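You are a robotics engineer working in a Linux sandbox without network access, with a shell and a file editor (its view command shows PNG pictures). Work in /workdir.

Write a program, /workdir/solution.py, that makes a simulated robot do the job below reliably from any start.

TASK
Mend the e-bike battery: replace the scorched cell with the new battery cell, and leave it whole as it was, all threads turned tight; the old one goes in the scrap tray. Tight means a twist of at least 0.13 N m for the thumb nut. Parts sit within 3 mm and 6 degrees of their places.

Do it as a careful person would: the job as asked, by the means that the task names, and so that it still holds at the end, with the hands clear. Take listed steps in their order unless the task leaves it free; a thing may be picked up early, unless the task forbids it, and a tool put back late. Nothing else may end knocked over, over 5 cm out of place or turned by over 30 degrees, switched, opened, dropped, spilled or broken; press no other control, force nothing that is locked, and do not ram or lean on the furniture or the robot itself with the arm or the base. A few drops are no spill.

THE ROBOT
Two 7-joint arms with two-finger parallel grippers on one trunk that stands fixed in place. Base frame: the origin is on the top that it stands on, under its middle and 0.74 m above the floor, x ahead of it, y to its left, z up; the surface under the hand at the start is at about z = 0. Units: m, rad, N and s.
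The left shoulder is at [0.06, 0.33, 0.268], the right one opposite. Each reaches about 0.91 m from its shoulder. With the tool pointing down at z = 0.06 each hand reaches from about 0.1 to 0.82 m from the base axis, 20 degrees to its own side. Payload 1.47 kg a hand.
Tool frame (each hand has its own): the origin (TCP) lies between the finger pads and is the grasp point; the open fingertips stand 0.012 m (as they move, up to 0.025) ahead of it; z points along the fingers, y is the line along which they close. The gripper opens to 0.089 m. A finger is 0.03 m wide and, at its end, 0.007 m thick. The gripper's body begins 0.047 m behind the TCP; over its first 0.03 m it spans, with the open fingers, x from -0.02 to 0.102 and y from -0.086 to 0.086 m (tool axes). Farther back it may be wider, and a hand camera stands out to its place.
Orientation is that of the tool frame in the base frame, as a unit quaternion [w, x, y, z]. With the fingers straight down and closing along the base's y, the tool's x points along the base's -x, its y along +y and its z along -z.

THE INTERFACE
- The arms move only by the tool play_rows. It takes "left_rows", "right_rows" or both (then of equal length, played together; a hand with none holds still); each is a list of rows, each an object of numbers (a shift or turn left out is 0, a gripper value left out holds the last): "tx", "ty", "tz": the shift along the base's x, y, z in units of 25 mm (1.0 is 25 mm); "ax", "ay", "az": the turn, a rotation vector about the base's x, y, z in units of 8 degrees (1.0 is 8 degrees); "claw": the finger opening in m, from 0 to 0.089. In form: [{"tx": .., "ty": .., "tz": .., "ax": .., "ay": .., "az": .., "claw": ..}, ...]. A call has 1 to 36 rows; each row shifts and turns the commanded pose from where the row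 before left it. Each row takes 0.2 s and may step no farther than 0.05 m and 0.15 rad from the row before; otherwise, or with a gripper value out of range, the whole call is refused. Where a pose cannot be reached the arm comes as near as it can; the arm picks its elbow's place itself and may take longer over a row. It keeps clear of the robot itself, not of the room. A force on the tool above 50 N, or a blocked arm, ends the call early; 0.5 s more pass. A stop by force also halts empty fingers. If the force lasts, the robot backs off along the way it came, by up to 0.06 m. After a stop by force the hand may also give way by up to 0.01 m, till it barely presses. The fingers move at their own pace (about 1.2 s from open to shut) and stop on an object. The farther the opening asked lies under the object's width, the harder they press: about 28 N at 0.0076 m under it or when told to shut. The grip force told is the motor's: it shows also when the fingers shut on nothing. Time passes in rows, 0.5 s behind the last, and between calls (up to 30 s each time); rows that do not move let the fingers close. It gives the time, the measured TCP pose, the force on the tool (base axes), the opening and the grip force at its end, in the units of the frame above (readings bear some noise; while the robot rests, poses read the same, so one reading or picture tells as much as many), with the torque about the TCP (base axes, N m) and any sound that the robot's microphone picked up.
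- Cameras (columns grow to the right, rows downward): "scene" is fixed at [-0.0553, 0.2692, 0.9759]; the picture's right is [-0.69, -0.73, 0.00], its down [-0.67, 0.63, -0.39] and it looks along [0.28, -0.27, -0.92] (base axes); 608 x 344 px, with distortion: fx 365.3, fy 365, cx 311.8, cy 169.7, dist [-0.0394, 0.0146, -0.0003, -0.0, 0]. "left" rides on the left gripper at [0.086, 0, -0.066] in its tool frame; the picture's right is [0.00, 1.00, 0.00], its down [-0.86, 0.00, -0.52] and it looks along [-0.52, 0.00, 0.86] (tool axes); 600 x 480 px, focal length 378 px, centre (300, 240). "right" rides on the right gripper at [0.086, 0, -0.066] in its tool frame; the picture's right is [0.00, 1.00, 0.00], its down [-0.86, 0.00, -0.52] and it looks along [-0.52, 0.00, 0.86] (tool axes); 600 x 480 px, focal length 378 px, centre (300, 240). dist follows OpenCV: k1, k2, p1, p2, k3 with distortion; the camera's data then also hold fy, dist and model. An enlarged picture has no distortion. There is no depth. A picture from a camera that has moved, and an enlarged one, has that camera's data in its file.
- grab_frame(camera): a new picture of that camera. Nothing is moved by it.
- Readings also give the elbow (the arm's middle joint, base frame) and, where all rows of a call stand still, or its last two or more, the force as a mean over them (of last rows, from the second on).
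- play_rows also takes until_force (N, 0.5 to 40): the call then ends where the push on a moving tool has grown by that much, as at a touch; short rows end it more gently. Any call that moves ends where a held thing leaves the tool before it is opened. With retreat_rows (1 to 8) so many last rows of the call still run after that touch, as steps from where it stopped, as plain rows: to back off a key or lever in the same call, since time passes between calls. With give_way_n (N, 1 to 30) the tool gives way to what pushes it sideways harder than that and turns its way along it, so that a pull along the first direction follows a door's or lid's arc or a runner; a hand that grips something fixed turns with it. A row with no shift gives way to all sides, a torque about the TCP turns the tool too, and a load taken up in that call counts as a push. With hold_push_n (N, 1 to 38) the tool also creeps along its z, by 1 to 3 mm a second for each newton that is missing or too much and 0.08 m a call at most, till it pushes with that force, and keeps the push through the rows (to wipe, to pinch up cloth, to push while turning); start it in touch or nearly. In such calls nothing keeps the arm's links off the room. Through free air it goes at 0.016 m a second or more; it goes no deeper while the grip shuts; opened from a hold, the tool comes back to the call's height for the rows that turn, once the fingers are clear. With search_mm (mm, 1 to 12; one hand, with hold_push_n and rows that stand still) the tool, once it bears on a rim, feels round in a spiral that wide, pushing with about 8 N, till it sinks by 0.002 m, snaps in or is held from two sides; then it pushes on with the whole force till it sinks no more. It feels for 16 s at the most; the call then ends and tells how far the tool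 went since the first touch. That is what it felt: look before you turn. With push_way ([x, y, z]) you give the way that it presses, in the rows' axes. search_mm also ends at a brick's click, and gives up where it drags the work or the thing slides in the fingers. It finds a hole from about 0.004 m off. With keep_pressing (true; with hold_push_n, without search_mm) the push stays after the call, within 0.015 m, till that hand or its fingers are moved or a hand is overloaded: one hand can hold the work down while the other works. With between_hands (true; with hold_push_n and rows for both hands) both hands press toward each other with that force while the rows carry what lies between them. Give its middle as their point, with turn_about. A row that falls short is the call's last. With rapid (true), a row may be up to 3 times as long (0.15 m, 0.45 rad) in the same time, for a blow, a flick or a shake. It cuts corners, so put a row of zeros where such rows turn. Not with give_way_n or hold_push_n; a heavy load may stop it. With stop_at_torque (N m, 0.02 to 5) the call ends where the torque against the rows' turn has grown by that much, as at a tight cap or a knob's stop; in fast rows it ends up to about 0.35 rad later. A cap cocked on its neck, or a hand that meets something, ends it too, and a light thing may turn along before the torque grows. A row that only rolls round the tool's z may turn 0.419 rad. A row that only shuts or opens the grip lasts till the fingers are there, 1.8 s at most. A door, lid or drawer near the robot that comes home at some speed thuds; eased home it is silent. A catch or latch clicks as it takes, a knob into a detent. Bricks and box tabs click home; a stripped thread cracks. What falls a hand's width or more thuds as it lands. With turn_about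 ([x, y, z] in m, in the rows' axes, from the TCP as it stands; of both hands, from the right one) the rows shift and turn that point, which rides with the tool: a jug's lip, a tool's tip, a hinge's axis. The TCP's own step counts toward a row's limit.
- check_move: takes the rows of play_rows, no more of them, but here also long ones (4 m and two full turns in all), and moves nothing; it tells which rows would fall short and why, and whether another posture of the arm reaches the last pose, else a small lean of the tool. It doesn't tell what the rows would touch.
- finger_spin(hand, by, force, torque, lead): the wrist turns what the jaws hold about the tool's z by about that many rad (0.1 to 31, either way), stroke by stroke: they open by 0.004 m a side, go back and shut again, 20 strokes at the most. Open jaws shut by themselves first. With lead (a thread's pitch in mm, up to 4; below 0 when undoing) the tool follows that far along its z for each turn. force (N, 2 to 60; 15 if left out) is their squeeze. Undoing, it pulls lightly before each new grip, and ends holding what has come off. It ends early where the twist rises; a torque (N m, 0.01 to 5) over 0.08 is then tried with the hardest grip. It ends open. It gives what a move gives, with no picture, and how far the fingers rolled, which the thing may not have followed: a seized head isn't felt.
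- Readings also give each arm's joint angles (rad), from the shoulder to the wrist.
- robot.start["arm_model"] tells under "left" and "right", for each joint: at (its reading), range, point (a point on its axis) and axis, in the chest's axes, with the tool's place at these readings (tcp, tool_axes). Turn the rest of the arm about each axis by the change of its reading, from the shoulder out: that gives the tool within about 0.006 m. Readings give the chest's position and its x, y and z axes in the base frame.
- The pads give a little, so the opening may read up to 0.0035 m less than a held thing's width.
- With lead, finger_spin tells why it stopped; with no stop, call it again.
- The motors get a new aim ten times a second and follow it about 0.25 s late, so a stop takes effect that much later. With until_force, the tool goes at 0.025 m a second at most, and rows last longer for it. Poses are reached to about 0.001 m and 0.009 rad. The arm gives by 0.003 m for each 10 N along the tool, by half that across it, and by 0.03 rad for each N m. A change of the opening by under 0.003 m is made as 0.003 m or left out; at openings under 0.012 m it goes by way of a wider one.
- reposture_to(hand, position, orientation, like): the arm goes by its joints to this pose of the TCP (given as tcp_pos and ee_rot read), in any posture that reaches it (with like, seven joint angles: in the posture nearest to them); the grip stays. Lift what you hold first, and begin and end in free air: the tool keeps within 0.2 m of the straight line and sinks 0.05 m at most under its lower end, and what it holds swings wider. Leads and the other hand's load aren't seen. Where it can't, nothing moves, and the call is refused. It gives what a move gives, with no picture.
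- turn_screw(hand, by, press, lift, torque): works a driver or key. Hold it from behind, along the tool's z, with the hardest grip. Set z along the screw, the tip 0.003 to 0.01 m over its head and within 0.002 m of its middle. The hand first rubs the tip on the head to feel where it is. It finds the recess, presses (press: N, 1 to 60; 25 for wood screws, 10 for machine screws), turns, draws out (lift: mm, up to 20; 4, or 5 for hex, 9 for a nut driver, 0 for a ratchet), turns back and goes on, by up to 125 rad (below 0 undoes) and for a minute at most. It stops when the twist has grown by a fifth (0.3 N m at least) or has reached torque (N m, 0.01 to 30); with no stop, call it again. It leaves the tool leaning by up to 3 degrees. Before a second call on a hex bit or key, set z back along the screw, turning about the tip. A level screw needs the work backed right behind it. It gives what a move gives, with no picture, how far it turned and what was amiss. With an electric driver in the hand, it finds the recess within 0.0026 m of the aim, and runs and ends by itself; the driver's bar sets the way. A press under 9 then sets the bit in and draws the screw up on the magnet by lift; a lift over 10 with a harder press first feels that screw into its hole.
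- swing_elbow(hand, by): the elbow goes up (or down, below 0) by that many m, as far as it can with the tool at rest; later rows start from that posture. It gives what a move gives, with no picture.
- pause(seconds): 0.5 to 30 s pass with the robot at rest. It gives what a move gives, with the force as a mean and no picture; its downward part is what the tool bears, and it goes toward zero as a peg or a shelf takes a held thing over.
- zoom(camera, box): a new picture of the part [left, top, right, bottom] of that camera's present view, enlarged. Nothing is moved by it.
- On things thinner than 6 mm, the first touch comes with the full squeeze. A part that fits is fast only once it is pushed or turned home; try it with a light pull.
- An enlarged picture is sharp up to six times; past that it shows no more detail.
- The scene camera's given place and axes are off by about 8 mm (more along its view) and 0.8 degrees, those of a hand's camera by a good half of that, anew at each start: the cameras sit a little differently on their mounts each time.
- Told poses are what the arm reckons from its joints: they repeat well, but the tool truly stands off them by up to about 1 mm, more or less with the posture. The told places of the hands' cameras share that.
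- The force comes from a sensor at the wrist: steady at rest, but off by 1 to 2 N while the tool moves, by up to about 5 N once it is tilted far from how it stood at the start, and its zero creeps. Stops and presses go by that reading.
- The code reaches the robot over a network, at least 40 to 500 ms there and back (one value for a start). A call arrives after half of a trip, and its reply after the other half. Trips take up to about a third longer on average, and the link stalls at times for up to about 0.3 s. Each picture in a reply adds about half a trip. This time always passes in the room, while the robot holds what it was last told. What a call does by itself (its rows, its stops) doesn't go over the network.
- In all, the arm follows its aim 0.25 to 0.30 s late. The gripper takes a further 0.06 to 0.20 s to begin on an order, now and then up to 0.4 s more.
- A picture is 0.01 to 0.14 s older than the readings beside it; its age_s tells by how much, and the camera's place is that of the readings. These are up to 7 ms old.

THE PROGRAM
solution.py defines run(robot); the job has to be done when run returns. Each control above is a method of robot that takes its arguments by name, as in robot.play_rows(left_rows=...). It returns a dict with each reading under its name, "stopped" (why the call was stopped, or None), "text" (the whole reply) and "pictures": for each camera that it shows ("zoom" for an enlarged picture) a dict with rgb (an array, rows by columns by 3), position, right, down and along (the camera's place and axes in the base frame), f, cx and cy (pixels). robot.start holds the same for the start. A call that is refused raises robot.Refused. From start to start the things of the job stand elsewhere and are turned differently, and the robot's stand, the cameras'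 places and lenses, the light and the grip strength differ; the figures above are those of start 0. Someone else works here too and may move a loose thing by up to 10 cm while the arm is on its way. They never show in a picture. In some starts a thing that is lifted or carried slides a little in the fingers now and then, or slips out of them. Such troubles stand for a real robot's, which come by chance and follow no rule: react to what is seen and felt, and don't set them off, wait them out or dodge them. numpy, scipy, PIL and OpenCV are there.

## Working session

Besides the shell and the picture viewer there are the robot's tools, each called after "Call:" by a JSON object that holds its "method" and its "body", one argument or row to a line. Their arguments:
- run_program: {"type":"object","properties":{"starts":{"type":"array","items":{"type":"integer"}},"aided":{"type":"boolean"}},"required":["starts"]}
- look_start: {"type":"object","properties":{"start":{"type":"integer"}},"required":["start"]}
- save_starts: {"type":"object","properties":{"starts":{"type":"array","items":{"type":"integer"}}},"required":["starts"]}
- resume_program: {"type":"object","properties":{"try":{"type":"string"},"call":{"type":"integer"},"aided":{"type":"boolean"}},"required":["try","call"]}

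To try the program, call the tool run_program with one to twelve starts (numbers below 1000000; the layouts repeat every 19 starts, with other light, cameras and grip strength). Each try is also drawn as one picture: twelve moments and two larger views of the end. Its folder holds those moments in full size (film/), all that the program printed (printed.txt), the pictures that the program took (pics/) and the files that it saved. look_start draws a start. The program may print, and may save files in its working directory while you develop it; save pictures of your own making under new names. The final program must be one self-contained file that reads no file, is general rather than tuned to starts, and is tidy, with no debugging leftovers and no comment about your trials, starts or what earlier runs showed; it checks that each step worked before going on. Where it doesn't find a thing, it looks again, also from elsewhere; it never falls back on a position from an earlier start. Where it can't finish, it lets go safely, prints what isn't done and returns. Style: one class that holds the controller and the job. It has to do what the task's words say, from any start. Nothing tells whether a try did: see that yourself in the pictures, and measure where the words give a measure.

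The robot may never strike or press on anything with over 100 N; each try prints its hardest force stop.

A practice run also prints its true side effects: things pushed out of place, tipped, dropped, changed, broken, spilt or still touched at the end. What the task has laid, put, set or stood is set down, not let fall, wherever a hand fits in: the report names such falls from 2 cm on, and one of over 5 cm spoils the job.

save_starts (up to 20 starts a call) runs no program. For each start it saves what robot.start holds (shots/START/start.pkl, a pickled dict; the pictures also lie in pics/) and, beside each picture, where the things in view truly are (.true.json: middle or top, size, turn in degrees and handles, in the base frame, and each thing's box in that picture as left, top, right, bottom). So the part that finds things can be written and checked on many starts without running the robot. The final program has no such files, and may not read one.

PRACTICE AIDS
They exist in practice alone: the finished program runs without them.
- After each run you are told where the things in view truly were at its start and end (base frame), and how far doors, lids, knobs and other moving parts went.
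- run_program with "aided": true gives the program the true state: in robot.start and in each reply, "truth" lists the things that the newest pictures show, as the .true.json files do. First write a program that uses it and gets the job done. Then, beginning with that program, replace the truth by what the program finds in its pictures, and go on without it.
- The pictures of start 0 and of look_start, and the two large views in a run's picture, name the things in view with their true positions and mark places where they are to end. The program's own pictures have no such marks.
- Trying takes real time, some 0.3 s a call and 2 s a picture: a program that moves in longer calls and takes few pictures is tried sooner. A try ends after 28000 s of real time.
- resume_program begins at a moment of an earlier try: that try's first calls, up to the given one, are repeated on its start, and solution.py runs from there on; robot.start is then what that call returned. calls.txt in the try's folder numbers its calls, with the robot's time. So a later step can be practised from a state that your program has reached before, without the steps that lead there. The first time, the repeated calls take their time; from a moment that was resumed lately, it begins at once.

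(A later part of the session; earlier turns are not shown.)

```bash
cd /workdir && ls && cat build.sh && grep -n "orange" src/*.py && grep -n "spent" src/*.py
```

```text
__pycache__
build.sh
dev0.py
dev025.py
dev1.py
devsol.py
explib.py
final.py
geo.py
lg.sh
log.txt
mock.py
mont.py
pics
rep.py
res.py
runs
shots
showp.py
showq.py
sm.sh
solution.py
src
src_023
src_025
src_032
src_042
src_043
src_049
src_053
src_057
src_059
src_063
src_064
src_065
start0
sub.py
t1.py
t2.py
t3.py
t4.py
t5.py
t6.py
tmp
topv.py
#!/bin/bash
cd /workdir/src
cat a_head.py b_motion.py c_vision.py d_plan.py e_handle.py f_job.py > ../final.py
if [ "$1" = final ]; then cp ../final.py ../solution.py; else cat ../final.py z_dev.py $2 > ../solution.py; fi
cat ../final.py z_dev.py > ../devsol.py
cd ..; python -c "import ast;ast.parse(open('solution.py').read())"; wc -l final.py
src/a_head.py:28:    'bar': dict(size=(0.293, 0.024, 0.0085), colour='orange', rise=0.0, behind=0.0232, opening=0.045, lean=15,
src/c_vision.py:103:                'orange': lambda: tinted(-46, 18, 0.4),
src/b_motion.py:14:        self.lost, self.fallen, self.spent = [], set(), []
src/e_handle.py:39:            if any(apart(first, old) < 0.01 and np.abs(wrap((first - old)[3:])).sum() < 20 for old in self.spent):
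src/e_handle.py:130:        self.spent += [first] * (not seated)
src/e_handle.py:152:        self.spent = []
src/e_handle.py:212:        self.spent = []
src/z_dev.py:68:        keys = 'heights places seats strokes lost fallen spent battery site lens_error table_tone hand aim aim_axes held calls step'.split()
```

```bash
cd /workdir && cat src/a_head.py src/b_motion.py
```

```text
"""Mend the e-bike battery: swap its scorched cell for the new one and close it up again.

A pose is an array [x, y, z, yaw, tilt] in metres and degrees. For a thing it gives its middle; tilt 0
is upright. For a hand it gives the TCP; tilt 0 is fingers down, with the camera looking toward yaw,
and a tilt above 0 swings the fingers to the camera's side.
"""
import contextlib
import functools
import itertools

import cv2
import numpy as np
from scipy import ndimage
from scipy.optimize import least_squares
from scipy.spatial.transform import Rotation

# The things: size, colour, grip point over the middle, TCP behind the grip point, finger opening, and how far
# a grip may lean and lie aside of the middle.
ASIDES = (0, 0.005, 0.009, 0.012)
CELL = dict(size=(0.021, 0.021, 0.07), rise=0.023, behind=0.012, opening=0.042, lean=45, asides=ASIDES,
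            round=True)
NUT = dict(size=(0.02, 0.02, 0.012), colour='brass', rise=0.0, behind=0.0215, opening=0.04, lean=30, asides=ASIDES,
           round=True)
STUD = dict(size=(0.01, 0.01, 0.098), round=True)
THINGS = {
    'cover': dict(size=(0.313, 0.056, 0.092), colour='grey', rise=0.024, behind=0.0, opening=0.089, lean=15,
                  asides=(0, 0.04, 0.08), round=False),
    'bar': dict(size=(0.293, 0.024, 0.0085), colour='orange', rise=0.0, behind=0.0232, opening=0.045, lean=15,
                asides=(0, 0.04, 0.08, 0.12), round=False),
    'first nut': NUT, 'second nut': NUT,
    'new cell': dict(CELL, colour='green'), 'old cell': dict(CELL, colour='brown'),
    'tray': dict(size=(0.11, 0.085, 0.026), colour='red', round=False),
    'base': dict(size=(0.35, 0.056, 0.024), round=False),
    'row': dict(size=(0.24, 0.022, 0.078), round=False),
    'first stud': STUD, 'second stud': STUD,
}
# The battery: where its parts sit (along its axis, height of their middle) and its small measures.
SEATS = {'cover': (0.0, 0.06), 'bar': (0.0, 0.0823), 'first nut': (0.137, 0.093), 'second nut': (-0.137, 0.093)}
FIXTURES = {'base': (0.0, 0.012), 'row': (0.0, 0.039), 'first stud': (0.137, 0.049), 'second stud': (-0.137, 0.049)}
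CELL_SITES, CELL_HEIGHT, RED_END = (np.arange(10) - 4.5) * 0.024, 0.043, 0.014
PLATES, PLATE_SIZE = (np.arange(5) - 2) * 0.048, (0.036, 0.0105, 0.0)
THREAD_PITCH, THREAD_LENGTH, TRAY_FLOOR, BLOCK_TOP, TIPPED = 0.0008, 0.0045, 0.004, 0.022, 47
# The hand camera in the tool frame, and the points of an open finger that bound it in the picture.
LENS_PLACE = {'left': (0.0864, 0.0, -0.0669), 'right': (0.0864, 0.0, -0.0663)}
LENS_AXES = np.array([[0.0, -0.85605, -0.5169], [1.0, 0.0, 0.0], [0.0, -0.5169, 0.85605]])
PAD_EDGE, FINGER_END = np.array([-0.0189, 0.0444, 0.007]), np.array([0.0146, 0.051, 0.012])
# The box in the tool frame that the end of the forearm fills when the wrist is bent backward.
FOREARM_END = ((-0.15, -0.05), (-0.05, 0.05), (-0.295, -0.22))
# The map of the table, the height above which the hands move freely, and where they look from.
MAP_CORNER, MAP_STEP, MAP_SHAPE = np.array([-0.2, -0.75]), 0.005, (200, 320)
TRAVEL_HEIGHT, CLUTTER_TOP, SAFE_HEIGHT, WALL = 0.14, 0.29, 0.36, 1.0
NODE, YAWS = 4, np.arange(-495, 136, 15)
WRIST, SHOULDER, POST, TURN, WIDE, GIVE = 0.27, 0.268, 0.04, 7.0, 0.089, 0.0005
PLAIN_POSTURE, RESTING_POSTURE = (0, -0.5, 0, 2.1, 0, 1.5, 0), (1.75, -0.1, -2.1, 0.9, 0, 2.25, 0)
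LOOKOUTS = {
    'left': ((0.38, 0.33, 0), (0.27, 0.1, 0), (0.42, 0.2, 25), (0.41, 0.35, 50), (0.27, 0.45, 10)),
    'right': ((0.38, -0.3, 0), (0.41, -0.36, 50), (0.42, -0.15, 45), (0.4, 0.05, 25), (0.3, 0.17, 25),
              (0.22, 0.02, 0), (0.27, -0.12, 0)),
}
MORE_LOOKOUTS = {
    'left': ((0.15, 0.06, 0), (0.35, 0.05, 50), (0.3, 0.44, 50), (0.33, 0.22, 0), (0.42, 0.42, 0)),
    'right': ((0.1, -0.07, 45), (0.17, 0.08, 45), (0.32, 0.08, 50), (0.42, -0.2, 0), (0.4, -0.42, 15)),
}
# Grips on a lying cell: those that can stand it up, others across it, and those by its ends. Each kind gives the
# hand's turns from the cell's yaw with its tilts, the grip points in the cell's frame, and the finger opening.
TILTS = (0, 15, -15, 30, 45)
LYING_GRIPS = (
    (((180, 45), (180, 60), (0, -35)), ((0, 0, 0.02),), 0.032),
    ([(turn, tilt) for tilt in TILTS for turn in (0, 180)], [(0, 0, z) for z in (0.02, 0, -0.02)], 0.032),
    ([(turn, tilt) for tilt in TILTS for turn in (90, -90)], [(0, y, 0) for y in (0, 0.013, -0.013)], WIDE),
)


def pose(place, yaw=0.0, tilt=0.0):
    return np.array([*place[:3], yaw, tilt], float)


def shifted(start, by=(0, 0, 0), yaw=0.0):
    return start + pose(by, yaw)


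def raised(start, by):
    return shifted(start, (0, 0, by))


def axes(of):
    """A thing's axes, as columns."""
    yaw, tilt = np.radians(of[3:5])
    return cv2.Rodrigues(np.array([0, 0, yaw]))[0] @ cv2.Rodrigues(np.array([0, tilt, 0]))[0]


def tool_axes(of):
    return axes(of) * [-1, 1, -1]


def backed(tool, by):
    """A tool pose drawn back along its fingers."""
    return shifted(tool, -by * tool_axes(tool)[:, 2])


def withdrawn(tool, by):
    """A tool pose drawn back from a thing that it has let go; a hand that leans far back goes straight up."""
    return raised(tool, by) if tool[4] > 40 else backed(tool, by)


def placed(points, at):
    return points @ axes(at).T + at[:3]


def wrap(degrees, span=360):
    return (degrees + span / 2) % span - span / 2


def bearing(vector):
    return np.degrees(np.arctan2(vector[1], vector[0]))


def apart(one, other):
    return np.linalg.norm(one[:2] - other[:2])


def ramp(value, zero, one):
    return np.clip((value - zero) / (one - zero), 0, 1)


def map_cells(points):
    cells = ((points - MAP_CORNER) / MAP_STEP).round().astype(int).clip(0, np.subtract(MAP_SHAPE, 1))
    return cells[..., 0], cells[..., 1]


def distances(free):
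    """For each cell of a map, how far it is to the nearest one that is not free."""
    return ndimage.distance_transform_edt(free) * MAP_STEP


def node_at(tool):
    return (np.abs(YAWS - tool[3]).argmin(), *np.array(map_cells(tool[:2] + NODE * MAP_STEP / 2)) // NODE)


def box(spans, spacing=1.0):
    """Points that fill a box given by its three (from, to) spans; by default only its corners."""
    ticks = [np.linspace(low, high, int(np.ceil(abs(high - low) / spacing)) + 1) for low, high in spans]
    return np.array(list(itertools.product(*ticks)))


def block(size, spacing=1.0):
    return box([(-side / 2, side / 2) for side in size], spacing)


def filled(boxes):
    return np.concatenate([box(spans, 0.012) for spans in boxes])


def fingertip(width):
    """How far the fingertips stand ahead of the TCP at an opening."""
    return 0.025 - 0.013 * (max(width - 0.02, 0) / 0.069) ** 2


def finger_depth(width, tilt):
    """How far the lowest corner of a finger lies under the TCP."""
    return fingertip(width) * np.cos(np.radians(tilt)) + 0.015 * np.sin(np.radians(abs(tilt)))


def hand_boxes(width):
    """The boxes in the tool frame that hold the fingers at this opening, and those of the rest of the hand."""
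    tip, half = fingertip(width), width / 2
    links = ((0.009, tip - 0.02, tip), (0.016, tip - 0.045, tip - 0.02), (0.028, tip - 0.065, tip - 0.045),
             (0.047, -0.1, tip - 0.065))
    fingers = [((-0.017, 0.017), (side * half, side * (half + thick)), (back, front))
               for side in (-1, 1) for thick, back, front in links]
    body = [((-0.028, 0.028), (-0.054, 0.054), (-0.13, -0.047)), ((0.028, 0.105), (-0.02, 0.02), (-0.1, -0.047)),
            ((-0.057, -0.028), (-0.02, 0.02), (-0.13, -0.085)), ((-0.045, 0.045), (-0.045, 0.045), (-0.25, -0.13))]
    return fingers, body


class BatteryMender:
    """Controller and job. One hand works at a time; a step that goes wrong raises RuntimeError."""

    def __init__(self, robot):
        self.robot = robot
        self.reading = robot.start
        self.posts = {hand: np.array(robot.start['arm_model'][hand]['point'][0][:2]) for hand in LENS_PLACE}
        self.hand = self.aim = self.aim_axes = self.held = None
        self.lens_error = {hand: np.zeros(6) for hand in LENS_PLACE}
        self.table_tone = {}
        self.grid = MAP_CORNER + MAP_STEP * np.moveaxis(np.indices(MAP_SHAPE), 0, -1)
        self.heights = np.full(MAP_SHAPE, CLUTTER_TOP, np.float32)
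        self.places, self.seats, self.strokes = {}, {}, {}
        self.lost, self.fallen, self.spent = [], set(), []
        self.battery = self.site = None

    # ---- Moving the working hand ----

    def call(self, control, **arguments):
        try:
            reply = getattr(self.robot, control)(**arguments)
        except self.robot.Refused as refusal:
            raise RuntimeError(f'{control} was refused: {refusal}') from None
        if 'left_tcp_pos' in reply:
            self.reading = reply
        return reply

    def sensed(self, what):
        return np.array(self.reading[f'{self.hand}_{what}'])

    def radial_yaw(self, tool):
        """The yaw at which the wrist stands in the middle of its range."""
        return bearing(backed(tool, WRIST)[:2] - self.posts[self.hand]) - 180

    def unwound(self, tool):
        middle = self.radial_yaw(tool)
        return pose(tool, middle + wrap(tool[3] - middle), tool[4])

    def follow(self, view=None, trail=None):
        """Take the measured pose, from the readings or more finely from a view, as the commanded one.

        The whole turns in its yaw are those of the nearest pose of the trail that the hand was sent along.
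        """
        if view:
            place, matrix = view['tcp'], view['tool']
        else:
            place, matrix = self.sensed('tcp_pos'), Rotation.from_quat(np.roll(self.sensed('ee_rot'), -1)).as_matrix()
        near = min(trail or [self.aim],
                   key=lambda tool: np.linalg.norm(tool[:3] - place) + 0.1 * np.linalg.norm(tool_axes(tool) - matrix))
        yaw = near[3] + wrap(bearing(matrix[:, 1]) - 90 - near[3])
        fingers = matrix[:, 2] @ tool_axes(pose(place, yaw))
        self.aim, self.aim_axes = pose(place, yaw, bearing(fingers[[2, 0]])), matrix

    @staticmethod
    def between(start, goal, step, turn):
        span = goal - start
        count = int(np.ceil(max(1, np.linalg.norm(span[:3]) / step - 0.1, np.linalg.norm(span[3:]) / turn - 0.02)))
        return [start + span * (k + 1) / count for k in range(count)]

    def along(self, corners, step, turn):
        return corners[:1] + [tool for leg in zip(corners, corners[1:]) for tool in self.between(*leg, step, turn)]

    def rows(self, path, step, turn):
        """Rows through the poses of a path; a plain number in it is a finger opening, None a short rest."""
        rows, here, here_axes = [], self.aim, self.aim_axes
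        for goal in path:
            if not isinstance(goal, np.ndarray):
                rows.append({} if goal is None else {'claw': goal})
                continue
            for there in self.between(here, goal, step, turn):
                there_axes = tool_axes(there)
                spin = np.degrees(Rotation.from_matrix(there_axes @ here_axes.T).as_rotvec())
                values = np.r_[(there - here)[:3] / 0.025, spin / 8].round(5).tolist()
                rows.append(dict(zip(('tx', 'ty', 'tz', 'ax', 'ay', 'az'), values)))
                here, here_axes = there, there_axes
        return rows

    def pace(self):
        return 0.025 if self.held else 0.04

    def move(self, *path, step=None, turn=TURN, slack=0.012, **guard):
        """Follow a path and check the outcome. Tells whether it ran to its end, which a guard may prevent."""
        rows = self.rows(path, step or self.pace(), turn)
        corners = [self.aim, *(goal for goal in path if isinstance(goal, np.ndarray))]
        if corners[1:]:
            self.aim, self.aim_axes = corners[-1], tool_axes(corners[-1])
        for first in range(0, len(rows), 36):
            reply = self.call('play_rows', **{self.hand + '_rows': rows[first:first + 36]}, **guard)
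            stopped, cut_short = reply['stopped'], 'out of reach' in reply['text']
            if stopped or cut_short:
                break
        if not stopped and self.lag() > 0.004:
            self.call('pause', seconds=0.5)
        short = self.lag() > slack
        if stopped or cut_short or self.lag() > 0.004 and np.linalg.norm(self.sensed('force')) < 7:
            self.follow(trail=self.along(corners, 0.05, 20))
        self.check_load()
        if stopped and not guard:
            raise RuntimeError(f'the {self.hand} hand was stopped on its way')
        if short and not stopped:
            raise RuntimeError(f'the {self.hand} arm fell short')
        return not stopped

    def lag(self):
        return np.linalg.norm(self.sensed('tcp_pos') - self.aim[:3])

    def touch_down(self, goal, force=3.0):
        """Sink toward a pose till the hand feels a touch. Tells how far above the pose it came to rest."""
        self.move(raised(goal, -0.018), step=0.004, until_force=force)
        return self.aim[2] - goal[2]

    def feel_for_hole(self):
        """Feel round till the held part sinks into its seat, then stop leaning on it."""
        self.move(*[None] * 3, slack=1, hold_push_n=8, search_mm=5, push_way=[0, 0, -1])
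        self.follow()
        relaxed, self.aim = self.aim, shifted(self.aim, -GIVE * self.sensed('force') * (not self.reading['stopped']))
        self.move(relaxed)

    def check_load(self):
        if self.held and self.sensed('grip_width') < 0.6 * self.held['width']:
            name, self.places[self.held['name']] = self.held['name'], self.load_pose()
            self.held = None
            self.lost.append(name)
            self.fallen.add(name)
            raise RuntimeError(f'the {name} slipped out of the fingers')

    def load_pose(self):
        middle, twist = self.aim[:3] + tool_axes(self.aim) @ self.held['offset'], self.held['twist']
        return pose(middle, self.aim[3] + twist, -90 if twist else self.aim[4] - self.held['tilt'])

    def tool_for(self, place):
        """The tool pose that brings the held thing to a place."""
        tool = pose(place, place[3] - self.held['twist'], place[4] + self.held['tilt'])
        return shifted(tool, -tool_axes(tool) @ self.held['offset'])

    def solved(self, joints, tool):
        """The joint angles that bring the hand to a pose near by with the least change, as the arm does it."""
        model = self.robot.start['arm_model'][self.hand]
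        for _ in range(2):
            turn, shift, links = np.eye(3), np.array([0, 0, SHOULDER]), []
            for point, axis, angle in zip(model['point'], model['axis'], joints - model['at']):
                point, axis = turn @ point + shift, turn @ axis
                step = cv2.Rodrigues(axis * angle)[0]
                turn, shift = step @ turn, step @ (shift - point) + point
                links.append((point, axis))
            points, spindles = np.moveaxis(np.array(links), 1, 0)
            place, spin = turn @ model['tcp'] + shift, tool_axes(tool) @ model['tool_axes'] @ turn.T
            jacobian = np.hstack([np.cross(spindles, place - points), spindles]).T
            joints = joints + np.linalg.pinv(jacobian, 0.01) @ np.r_[tool[:3] - place, cv2.Rodrigues(spin)[0].ravel()]
        return joints

    def reposture(self, tool, joints):
        """Go to a pose in the posture nearest to some joint angles. Tells whether the arm found a way."""
        try:
            self.call('reposture_to', hand=self.hand, position=tool[:3].tolist(), like=list(map(float, joints)),
                      orientation=np.roll(Rotation.from_matrix(tool_axes(tool)).as_quat(), 1).tolist())
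        except RuntimeError:
            return False
        self.aim, self.aim_axes = tool, tool_axes(tool)
        return True

    def take_posture(self, tool, joints):
        self.must(any(self.reposture(raised(tool, up), joints) for up in (0, 0.02, 0.04)),
                  f'the {self.hand} arm finds no way into its posture')

    def ease_elbow(self, path):
        """Swing the elbow beforehand if it would drift far to one side along a path. Tells whether it was swung."""
        tools = self.along([self.aim, *path], 0.05, 20)[1:]

        def sway(joints):
            return max(abs(later[2]) for later in itertools.accumulate(tools, self.solved, initial=joints))

        joints, best = self.sensed('joint angles'), []
        least = sway(joints) - 0.3
        for side in (-1, 1) if least > 0.6 else ():
            steps = [joints]
            while len(steps) < 7:
                steps.append(self.solved(steps[-1] + 0.6 * side * np.eye(7)[2], self.aim))
                worst = sway(steps[-1]) + 0.04 * len(steps)
                if worst < least and abs(steps[-1][6]) < 3.05:
                    best, least = steps[1:], worst
        for joints in best:
            if not self.reposture(self.aim, joints):
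                break
        self.check_load()
        return bool(best)

    def stand_ready(self):
        """Lift the hand clear and bring the arm into its plain posture, elbow up."""
        ready = pose((*(self.posts[self.hand] + [0.32, 0]), SAFE_HEIGHT), -180)
        if self.aim[2] < CLUTTER_TOP:
            self.approach([[ready]])
        if self.aim[2] < SAFE_HEIGHT - 0.01:
            self.move(raised(self.aim, SAFE_HEIGHT - self.aim[2]), slack=0.1)
        self.take_posture(raised(ready, 0.02), PLAIN_POSTURE)

    def get_set(self, opening):
        """Before taking a thing: undo any swing of the elbow or flip of the wrist, and open the fingers."""
        _, _, elbow, _, forearm, wrist, _ = self.sensed('joint angles')
        if abs(elbow) > 1.0 or abs(forearm) > 1.8 or wrist < 0.1:
            self.stand_ready()
        self.move(opening)

    def work_with(self, hand):
        """Change hands. The left arm rests high, with the bulge of its shoulder turned away from the battery."""
        if hand == self.hand:
            return
        if self.hand:
            self.stand_ready()
        if self.hand == 'left':
            self.take_posture(pose((*(self.posts['left'] + [0.348, 0.127]), 0.56), -160), RESTING_POSTURE)
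        self.hand = hand
        self.follow(trail=[np.zeros(5)])
        self.aim = self.unwound(self.aim)
        self.stand_ready()
```

```bash
cd /workdir && cat src/c_vision.py
```

```text
    # ---- Seeing ----

    def snapshot(self, hand, picture):
        """A picture with the tool's pose, and with its colours told relative to those of the blue table."""
        told = Rotation.from_matrix(np.stack([picture[key] for key in ('right', 'down', 'along')], 1)).as_matrix()
        tool = told @ LENS_AXES.T
        light = np.log(cv2.GaussianBlur(picture['rgb'].astype(np.float32), (0, 0), 0.9) + 4)
        tone = np.dstack([light[..., 0] - light[..., 1], light[..., 2] - light[..., 1], light.mean(axis=2)])
        some = tone[::4, ::4].reshape(-1, 3)
        some = some[some[:, 2] > 3.5]
        if hand not in self.table_tone:
            blueness = some[:, 1] - some[:, 0]
            self.table_tone[hand] = np.median(some[blueness > np.percentile(blueness, 95) - 0.1], axis=0)
        for _ in range(3):
            alike = np.linalg.norm(some[:, :2] - self.table_tone[hand][:2], axis=1) < 0.08
            if alike.mean() > 0.03:
                self.table_tone[hand] = np.median(some[alike], axis=0)
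        return dict(hand=hand, rgb=picture['rgb'], tone=tone - self.table_tone[hand], tool=tool,
                    tcp=picture['position'] - tool @ LENS_PLACE[hand], width=self.reading[hand + '_grip_width'],
                    f=picture['f'], centre=np.array([picture['cx'], picture['cy']]) - 0.5)

    def lens(self, hand, error=None):
        """The camera's true place and axes in the tool frame."""
        error = self.lens_error[hand] if error is None else error
        return LENS_PLACE[hand] + LENS_AXES @ error[:3], LENS_AXES @ Rotation.from_rotvec(error[3:]).as_matrix()

    @staticmethod
    def finger_marks(dark):
        """For the largest dark patch in each half of a mask, its innermost column and its top row."""
        labels = ndimage.label(ndimage.binary_opening(dark, iterations=6))[0]
        for side, half in zip((-1, 1), np.hsplit(labels[len(labels) // 2:], 2)):
            rows, columns = np.nonzero(labels == 1 + np.bincount(half.ravel(), minlength=2)[1:].argmax())
            end = np.sort(rows)[30]
            yield side * np.sort(side * columns[rows < end + 400])[30], end

    def calibrate(self, views):
        """Find how a camera sits on its mount from where the open fingertips show in its pictures."""
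        hand, top = views[0]['hand'], 260
        grey = np.percentile([view['rgb'][top:].max(axis=2) for view in views], 70, axis=0).astype(np.float32)
        grey = cv2.resize(grey, None, fx=4, fy=4) / np.median(grey[:40])

        def misfit(error, marks):
            origin, lens_axes = self.lens(hand, error)
            view = dict(views[0], origin=origin, axes=lens_axes)
            shown = [np.diag(self.project(view, np.array([PAD_EDGE, FINGER_END]) * [1, side, 1])) for side in (-1, 1)]
            return np.r_[np.ravel(shown - marks) / 0.5, error[:3] / 0.003, error[3:] / 0.005]

        fits = []
        for darkness in (0.62, 0.55, 0.48, 0.41):
            marks = np.add(list(self.finger_marks(grey < darkness)), 0.5) / 4 + [-0.5, top - 0.5]
            fits.append(least_squares(misfit, np.zeros(6), x_scale=0.001, args=(marks,)))
            if np.linalg.norm(fits[-1].fun[:4]) < 1:
                break
        self.lens_error[hand] = min(fits, key=lambda fit: np.linalg.norm(fit.fun[:4])).x

    def develop(self, view):
        """Give a snapshot the camera's true pose and the mask of what the fingers leave free, and map it."""
        origin, lens_axes = self.lens(view['hand'])
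        view.update(origin=view['tcp'] + view['tool'] @ origin, axes=view['tool'] @ lens_axes, masks={})
        free = np.ones(view['rgb'].shape[:2], np.uint8)
        for spans in hand_boxes(view['width'] - 0.001)[0]:
            pixels = self.project(view, box(spans) @ view['tool'].T + view['tcp'])
            cv2.fillConvexPoly(free, cv2.convexHull(pixels.clip(-5000, 5000).astype(np.int32)), 0)
        view['free'] = free.astype(np.float32)
        self.carve(view)
        return view

    def grab(self):
        return self.snapshot(self.hand, self.call('grab_frame', camera=self.hand)['pictures'][self.hand])

    def look(self):
        """Take a picture with the hand in free air, which also tells finely where the hand stands."""
        view = self.develop(self.grab())
        self.follow(view)
        return view

    @staticmethod
    def project(view, points):
        local = (points - view['origin']) @ view['axes']
        return local[..., :2] / np.maximum(local[..., 2:], 1e-4) * view['f'] + view['centre']

    @staticmethod
    def sample(image, pixels):
        return ndimage.map_coordinates(image, [pixels[..., 1], pixels[..., 0]], order=1)

    def mask(self, view, colour):
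        """How surely each pixel has a colour, from 0 to 1. A plus joins colours."""
        if '+' in colour:
            return np.minimum(1, sum(self.mask(view, part) for part in colour.split('+')))
        if colour not in view['masks']:
            red, blue, light = np.moveaxis(view['tone'], -1, 0)
            off_table = ramp(np.hypot(red, blue), 0.09, 0.16)
            hue, depth = np.degrees(np.arctan2(blue + 0.17, red - 0.22)), np.hypot(blue + 0.17, red - 0.22)

            def tinted(middle, spread, least):
                return ramp(np.abs(wrap(hue - middle)), spread + 4, spread - 4) * ramp(depth, least - 0.1, least + 0.1)

            view['masks'][colour] = (view['free'] * {
                'table': lambda: (1 - off_table) * ramp(light, -1.5, -1.3),
                'grey': lambda: off_table * ramp(depth, 0.2, 0.14) * ramp(blue, -0.23, -0.2) * ramp(light, -1.7, -1.5),
                'green': lambda: tinted(-165, 35, 0.4),
                'red': lambda: tinted(0, 25, 0.33),
                'orange': lambda: tinted(-46, 18, 0.4),
                'brass': lambda: np.maximum(tinted(-78, 24, 0.2), off_table * ramp(light, 0.45, 0.65)),
                'wood': lambda: tinted(-48, 20, 0.3) * ramp(light, -1.4, -1.2),
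                'brown': lambda: tinted(-45, 35, 0.17) * ramp(light, 0.0, -0.2),
            }[colour]()).astype(np.float32)
        return view['masks'][colour]

    def carve(self, view, margin=3):
        """Lower the height map to the rays that meet bare table or the wooden block, but for a margin in pixels."""
        for colour, level, holes in (('table', 0, 1), ('wood', BLOCK_TOP, 25)):
            bare = cv2.morphologyEx((self.mask(view, colour) > 0.5).astype(np.uint8), cv2.MORPH_OPEN, np.ones((3, 3)))
            _, labels, patches, _ = cv2.connectedComponentsWithStats(bare)
            bare = (bare * (patches[labels, cv2.CC_STAT_AREA] > 2500)).astype(np.float32)
            bare = cv2.erode(cv2.dilate(bare, np.ones((holes, holes))), np.ones((holes + 2 * margin,) * 2))
            for z in np.arange(level, CLUTTER_TOP, 0.01):
                higher = (self.heights > z + 0.005) & (self.heights < WALL)
                pixels = self.project(view, np.c_[self.grid[higher], np.full(higher.sum(), z)])
                self.heights[higher] = np.where(self.sample(bare, pixels) > 0.9, z, self.heights[higher])

    def candidates(self, name, views, near, radius):
        """Places within a radius, at the height and tilt of near, where the views show a thing's colours."""
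        thing, step = THINGS[name], 0.004
        points = block(np.maximum(np.subtract(thing['size'], 0.008), 0), step)
        colours = np.where(('cell' in name) & (points[:, 2] > thing['size'][2] / 2 - RED_END), 'red', thing['colour'])
        points = placed(points, pose((0, 0, near[2]), 0, near[4]))
        layers = np.linspace(points[:, 2].min(), points[:, 2].max(), 1 + 2 * (np.ptp(points[:, 2]) > 0.03))
        layer = np.abs(points[:, 2:] - layers).argmin(axis=1)
        rim = int(np.abs(points[:, :2]).max() / step) + 8
        count = int(radius / step) + rim
        grid = near[:2] + step * (np.moveaxis(np.indices((2 * count + 1,) * 2), 0, -1) - count)
        parts = []
        for index, colour in sorted(set(zip(layer, colours))):
            inside = points[(layer == index) & (colours == colour)]
            level = np.dstack([grid, np.full(grid.shape[:2], inside[:, 2].mean())])
            hits, misses = (sum(self.sample(self.mask(view, shade), self.project(view, level)) for view in views)
                            for shade in (colour, 'table'))
            parts.append((inside, ((hits - 2 * misses) / (hits + 2 * misses + 0.3)).astype(np.float32)))
        yaws = [0] if thing['round'] and not near[4] else range(0, 360 if near[4] else 180, 4)
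        scores = np.zeros((len(yaws), *grid.shape[:2]))
        for score, yaw in zip(scores, yaws):
            for inside, evidence in parts:
                body = np.zeros((2 * rim + 1,) * 2, np.float32)
                body[tuple((placed(inside, pose((0, 0, 0), yaw))[:, :2] / step + rim).round().astype(int).T)] = 1
                ring = cv2.dilate(body, np.ones((11, 11))) - cv2.dilate(body, np.ones((5, 5)))
                score += (cv2.filter2D(evidence, -1, body / body.sum())
                          - cv2.filter2D(np.maximum(evidence, 0), -1, 0.7 * ring / ring.sum())) / len(parts)
        best = np.where(np.linalg.norm(grid - near[:2], axis=2) <= radius, scores.max(axis=0), -1)
        for _ in range(5):
            peak = np.unravel_index(best.argmax(), best.shape)
            if best[peak] < 0.12:
                return
            yaw = yaws[scores[:, peak[0], peak[1]].argmax()]
            yield pose((*grid[peak], near[2]), near[3] + wrap(yaw - near[3], 360 if near[4] else 180), near[4])
            best[np.linalg.norm(grid - grid[peak], axis=2) < max(0.03, thing['size'][0] / 3)] = -1

    @staticmethod
    def outlines(name):
        """The convex pieces that show a thing's pose: their corners, and 1 if its colour is inside, else -1."""
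        size = THINGS[name]['size']
        if THINGS[name]['round']:
            turns = np.linspace(0, 2 * np.pi, 20, endpoint=False)
            ends = (0.6, 1) if 'nut' in name else (-1, 1)
            return [(np.array([[np.cos(a), np.sin(a), end] for a in turns for end in ends]) * size / 2, 1)]
        plates = [(block(PLATE_SIZE) + [x, 0, size[2] / 2], -1) for x in PLATES if name == 'bar']
        return [(block(size), 1)] + plates

    def edges(self, view, name, at, reach):
        """Points of a thing's outline in view, with the normals there and where along them the edge is seen."""
        on_red = 'cell' in name and self.in_tray(at)
        colour = THINGS[name]['colour'] + '+red' * ('cell' in name and not on_red)
        half = np.divide(THINGS[name]['size'], 2)
        nearest = placed(np.clip((view['origin'] - at[:3]) @ axes(at), -half, half), at)
        towards = Rotation.align_vectors([nearest - view['origin']], [[0, 0, 1]])[0].as_matrix()
        found = []
        for corners, sign in self.outlines(name):
            flat = self.project(dict(view, axes=towards), placed(corners, at)).astype(np.float32)
            loop = corners[cv2.convexHull(flat, clockwise=False, returnPoints=False)[:, 0]]
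            for start, end in zip(loop, np.roll(loop, -1, axis=0)):
                count = int(np.linalg.norm(end - start) / 0.002) + 1
                found += [(start + (end - start) * (k + 0.5) / count, (end - start) * sign) for k in range(count)]
        points, runs = np.moveaxis(np.array(found), 1, 0)
        pixels = self.project(view, placed(points, at))
        tangents = self.project(view, placed(points + 1e-3 * runs, at)) - pixels
        normals = tangents[:, ::-1] * [1, -1] / (np.linalg.norm(tangents, axis=1)[:, None] + 1e-12)
        probes = pixels[:, None] + normals[:, None] * np.arange(-reach, reach + 1)[:, None]
        shown = self.sample(view['free'], probes).min(axis=1) > 0.99
        if on_red:
            shown &= points[:, 2] < half[2] - RED_END
        profile = self.sample(self.mask(view, colour), probes[shown])
        sharp = (profile[:, :2].max(axis=1) > 0.7) & (profile[:, -2:].min(axis=1) < 0.3)
        offsets = np.where(sharp, profile.sum(axis=1) - reach - 0.5, np.nan)
        return points[shown], normals[shown], pixels[shown] + normals[shown] * offsets[:, None]

    def fit(self, name, views, at, in_hand=False, aloft=False, whole=False):
        """Fit a thing's outline to the views. Gives its pose and the share of the outline that they bear out.

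        With whole, it counts against the share if little of a cell is in view, or no end of a long thing.
        """
        x, y, z, yaw, tilt = np.diag([1, 1, 1, 300, 300])
        ways = [pose(axes(at)[:, 0])] if in_hand else [x, y] + [yaw] * bool(at[4] or not THINGS[name]['round'])
        if in_hand or aloft:
            ways += [z, tilt]
        for reach in (12, 8, 5, 4):
            edges = [self.edges(view, name, at, reach) for view in views]

            def misfit(change):
                return np.concatenate([
                    ((self.project(view, placed(points, at + change @ ways)) - seen) * normals).sum(axis=1)
                    for view, (points, normals, seen) in zip(views, edges)])

            change = least_squares(lambda change: np.r_[np.nan_to_num(misfit(change)), change / 0.01],
                                   np.zeros(len(ways)), loss='soft_l1', x_scale=0.001).x
            borne = np.abs(misfit(change)) < 2.5
            at = at + change @ ways
        shares = [borne.sum() / max(len(borne), 70 if whole and 'cell' in name else 12)]
        if whole and not THINGS[name]['round']:
            ends = np.abs(np.concatenate([points[:, 0] for points, _, _ in edges])) > THINGS[name]['size'][0] / 2 - 1e-4
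            shares.append(1.5 * borne[ends].sum() / max(ends.sum(), 6))
        return self.by_bore(views[-1], at) if 'nut' in name else at, min(shares)

    def likeliest(self, name, views, places):
        """Of some poses of a thing, the one whose outline the views bear out best."""
        def support(place):
            seen = np.concatenate([self.edges(view, name, place, 9)[2][:, 0] for view in views])
            return np.isfinite(seen).sum() - 5 * np.isnan(seen).sum()

        return max(places, key=support)

    def sag(self, view, at):
        """How far the top of the held cover lies under a pose, going by how wide it looks row by row."""
        _, width, height = THINGS['cover']['size']
        grey, depths = ndimage.median_filter(self.mask(view, 'grey')[:220], (1, 9)) > 0.5, []
        for row in range(0, 220, 5):
            left, right = 300 - np.argmin(grey[row, 300::-1]), 300 + np.argmin(grey[row, 300:])
            if left < 280 and right > 320:
                ray = view['axes'] @ np.r_[[(left + right) / 2, row] - view['centre'], view['f']]
                depths.append(at[2] + height / 2 - view['origin'][2] - ray[2] * width / (right - left))
        return np.median(depths) if len(depths) > 10 else 0.0

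    def bore_shift(self, view, at, way=(0, 0, -1), span=(-0.0045, 0.0065)):
        """How far along a way from a pose a nut lies, going by its dark bore. None if it does not lie flat."""
        shifts = np.arange(span[0] - 0.0065, span[1] + 0.0066, 0.00025)
        line = raised(at, NUT['size'][2] / 2)[:3] + np.outer(shifts, way)
        light = self.sample(view['tone'][..., 2], self.project(view, line))
        contrast = np.convolve(light, np.repeat([1, 0, -1.5, 0, 1], [12, 6, 17, 6, 12]) / 24, 'valid')
        return shifts[26 + contrast.argmax()] if contrast.max() > 0.9 else None

    def by_bore(self, view, at):
        """A nut's pose, put right by its bore: one that lies upside down seems nearer by its outline."""
        ray = at[:3] - view['origin']
        out = np.hypot(*ray[:2])
        away = ray * [1, 1, 0] / out
        return shifted(at, away * (self.bore_shift(view, at, away, (0, min(0.01 * out / abs(ray[2]), 0.015))) or 0))

    def sunk(self, view, at):
        """How far along its axis a cell lies under a pose, going by where its red end begins. None if unseen."""
        spine, heights = axes(at)[:, 2], np.arange(-0.012, 0.05, 0.0005)
        side = np.cross(spine, np.cross(view['origin'] - at[:3], spine))
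        if np.linalg.norm(side) < 0.4 * np.linalg.norm(view['origin'] - at[:3]):
            return None
        line = at[:3] + side / np.linalg.norm(side) * CELL['size'][0] / 2 + heights[:, None] * spine
        red = self.sample(self.mask(view, 'red'), self.project(view, line)) > 0.5
        starts = [k for k in range(8, len(red) - 12) if red[k:k + 12].all() and not red[k - 8:k].any()]
        return CELL['size'][2] / 2 - RED_END - heights[starts[0]] if starts else None
```

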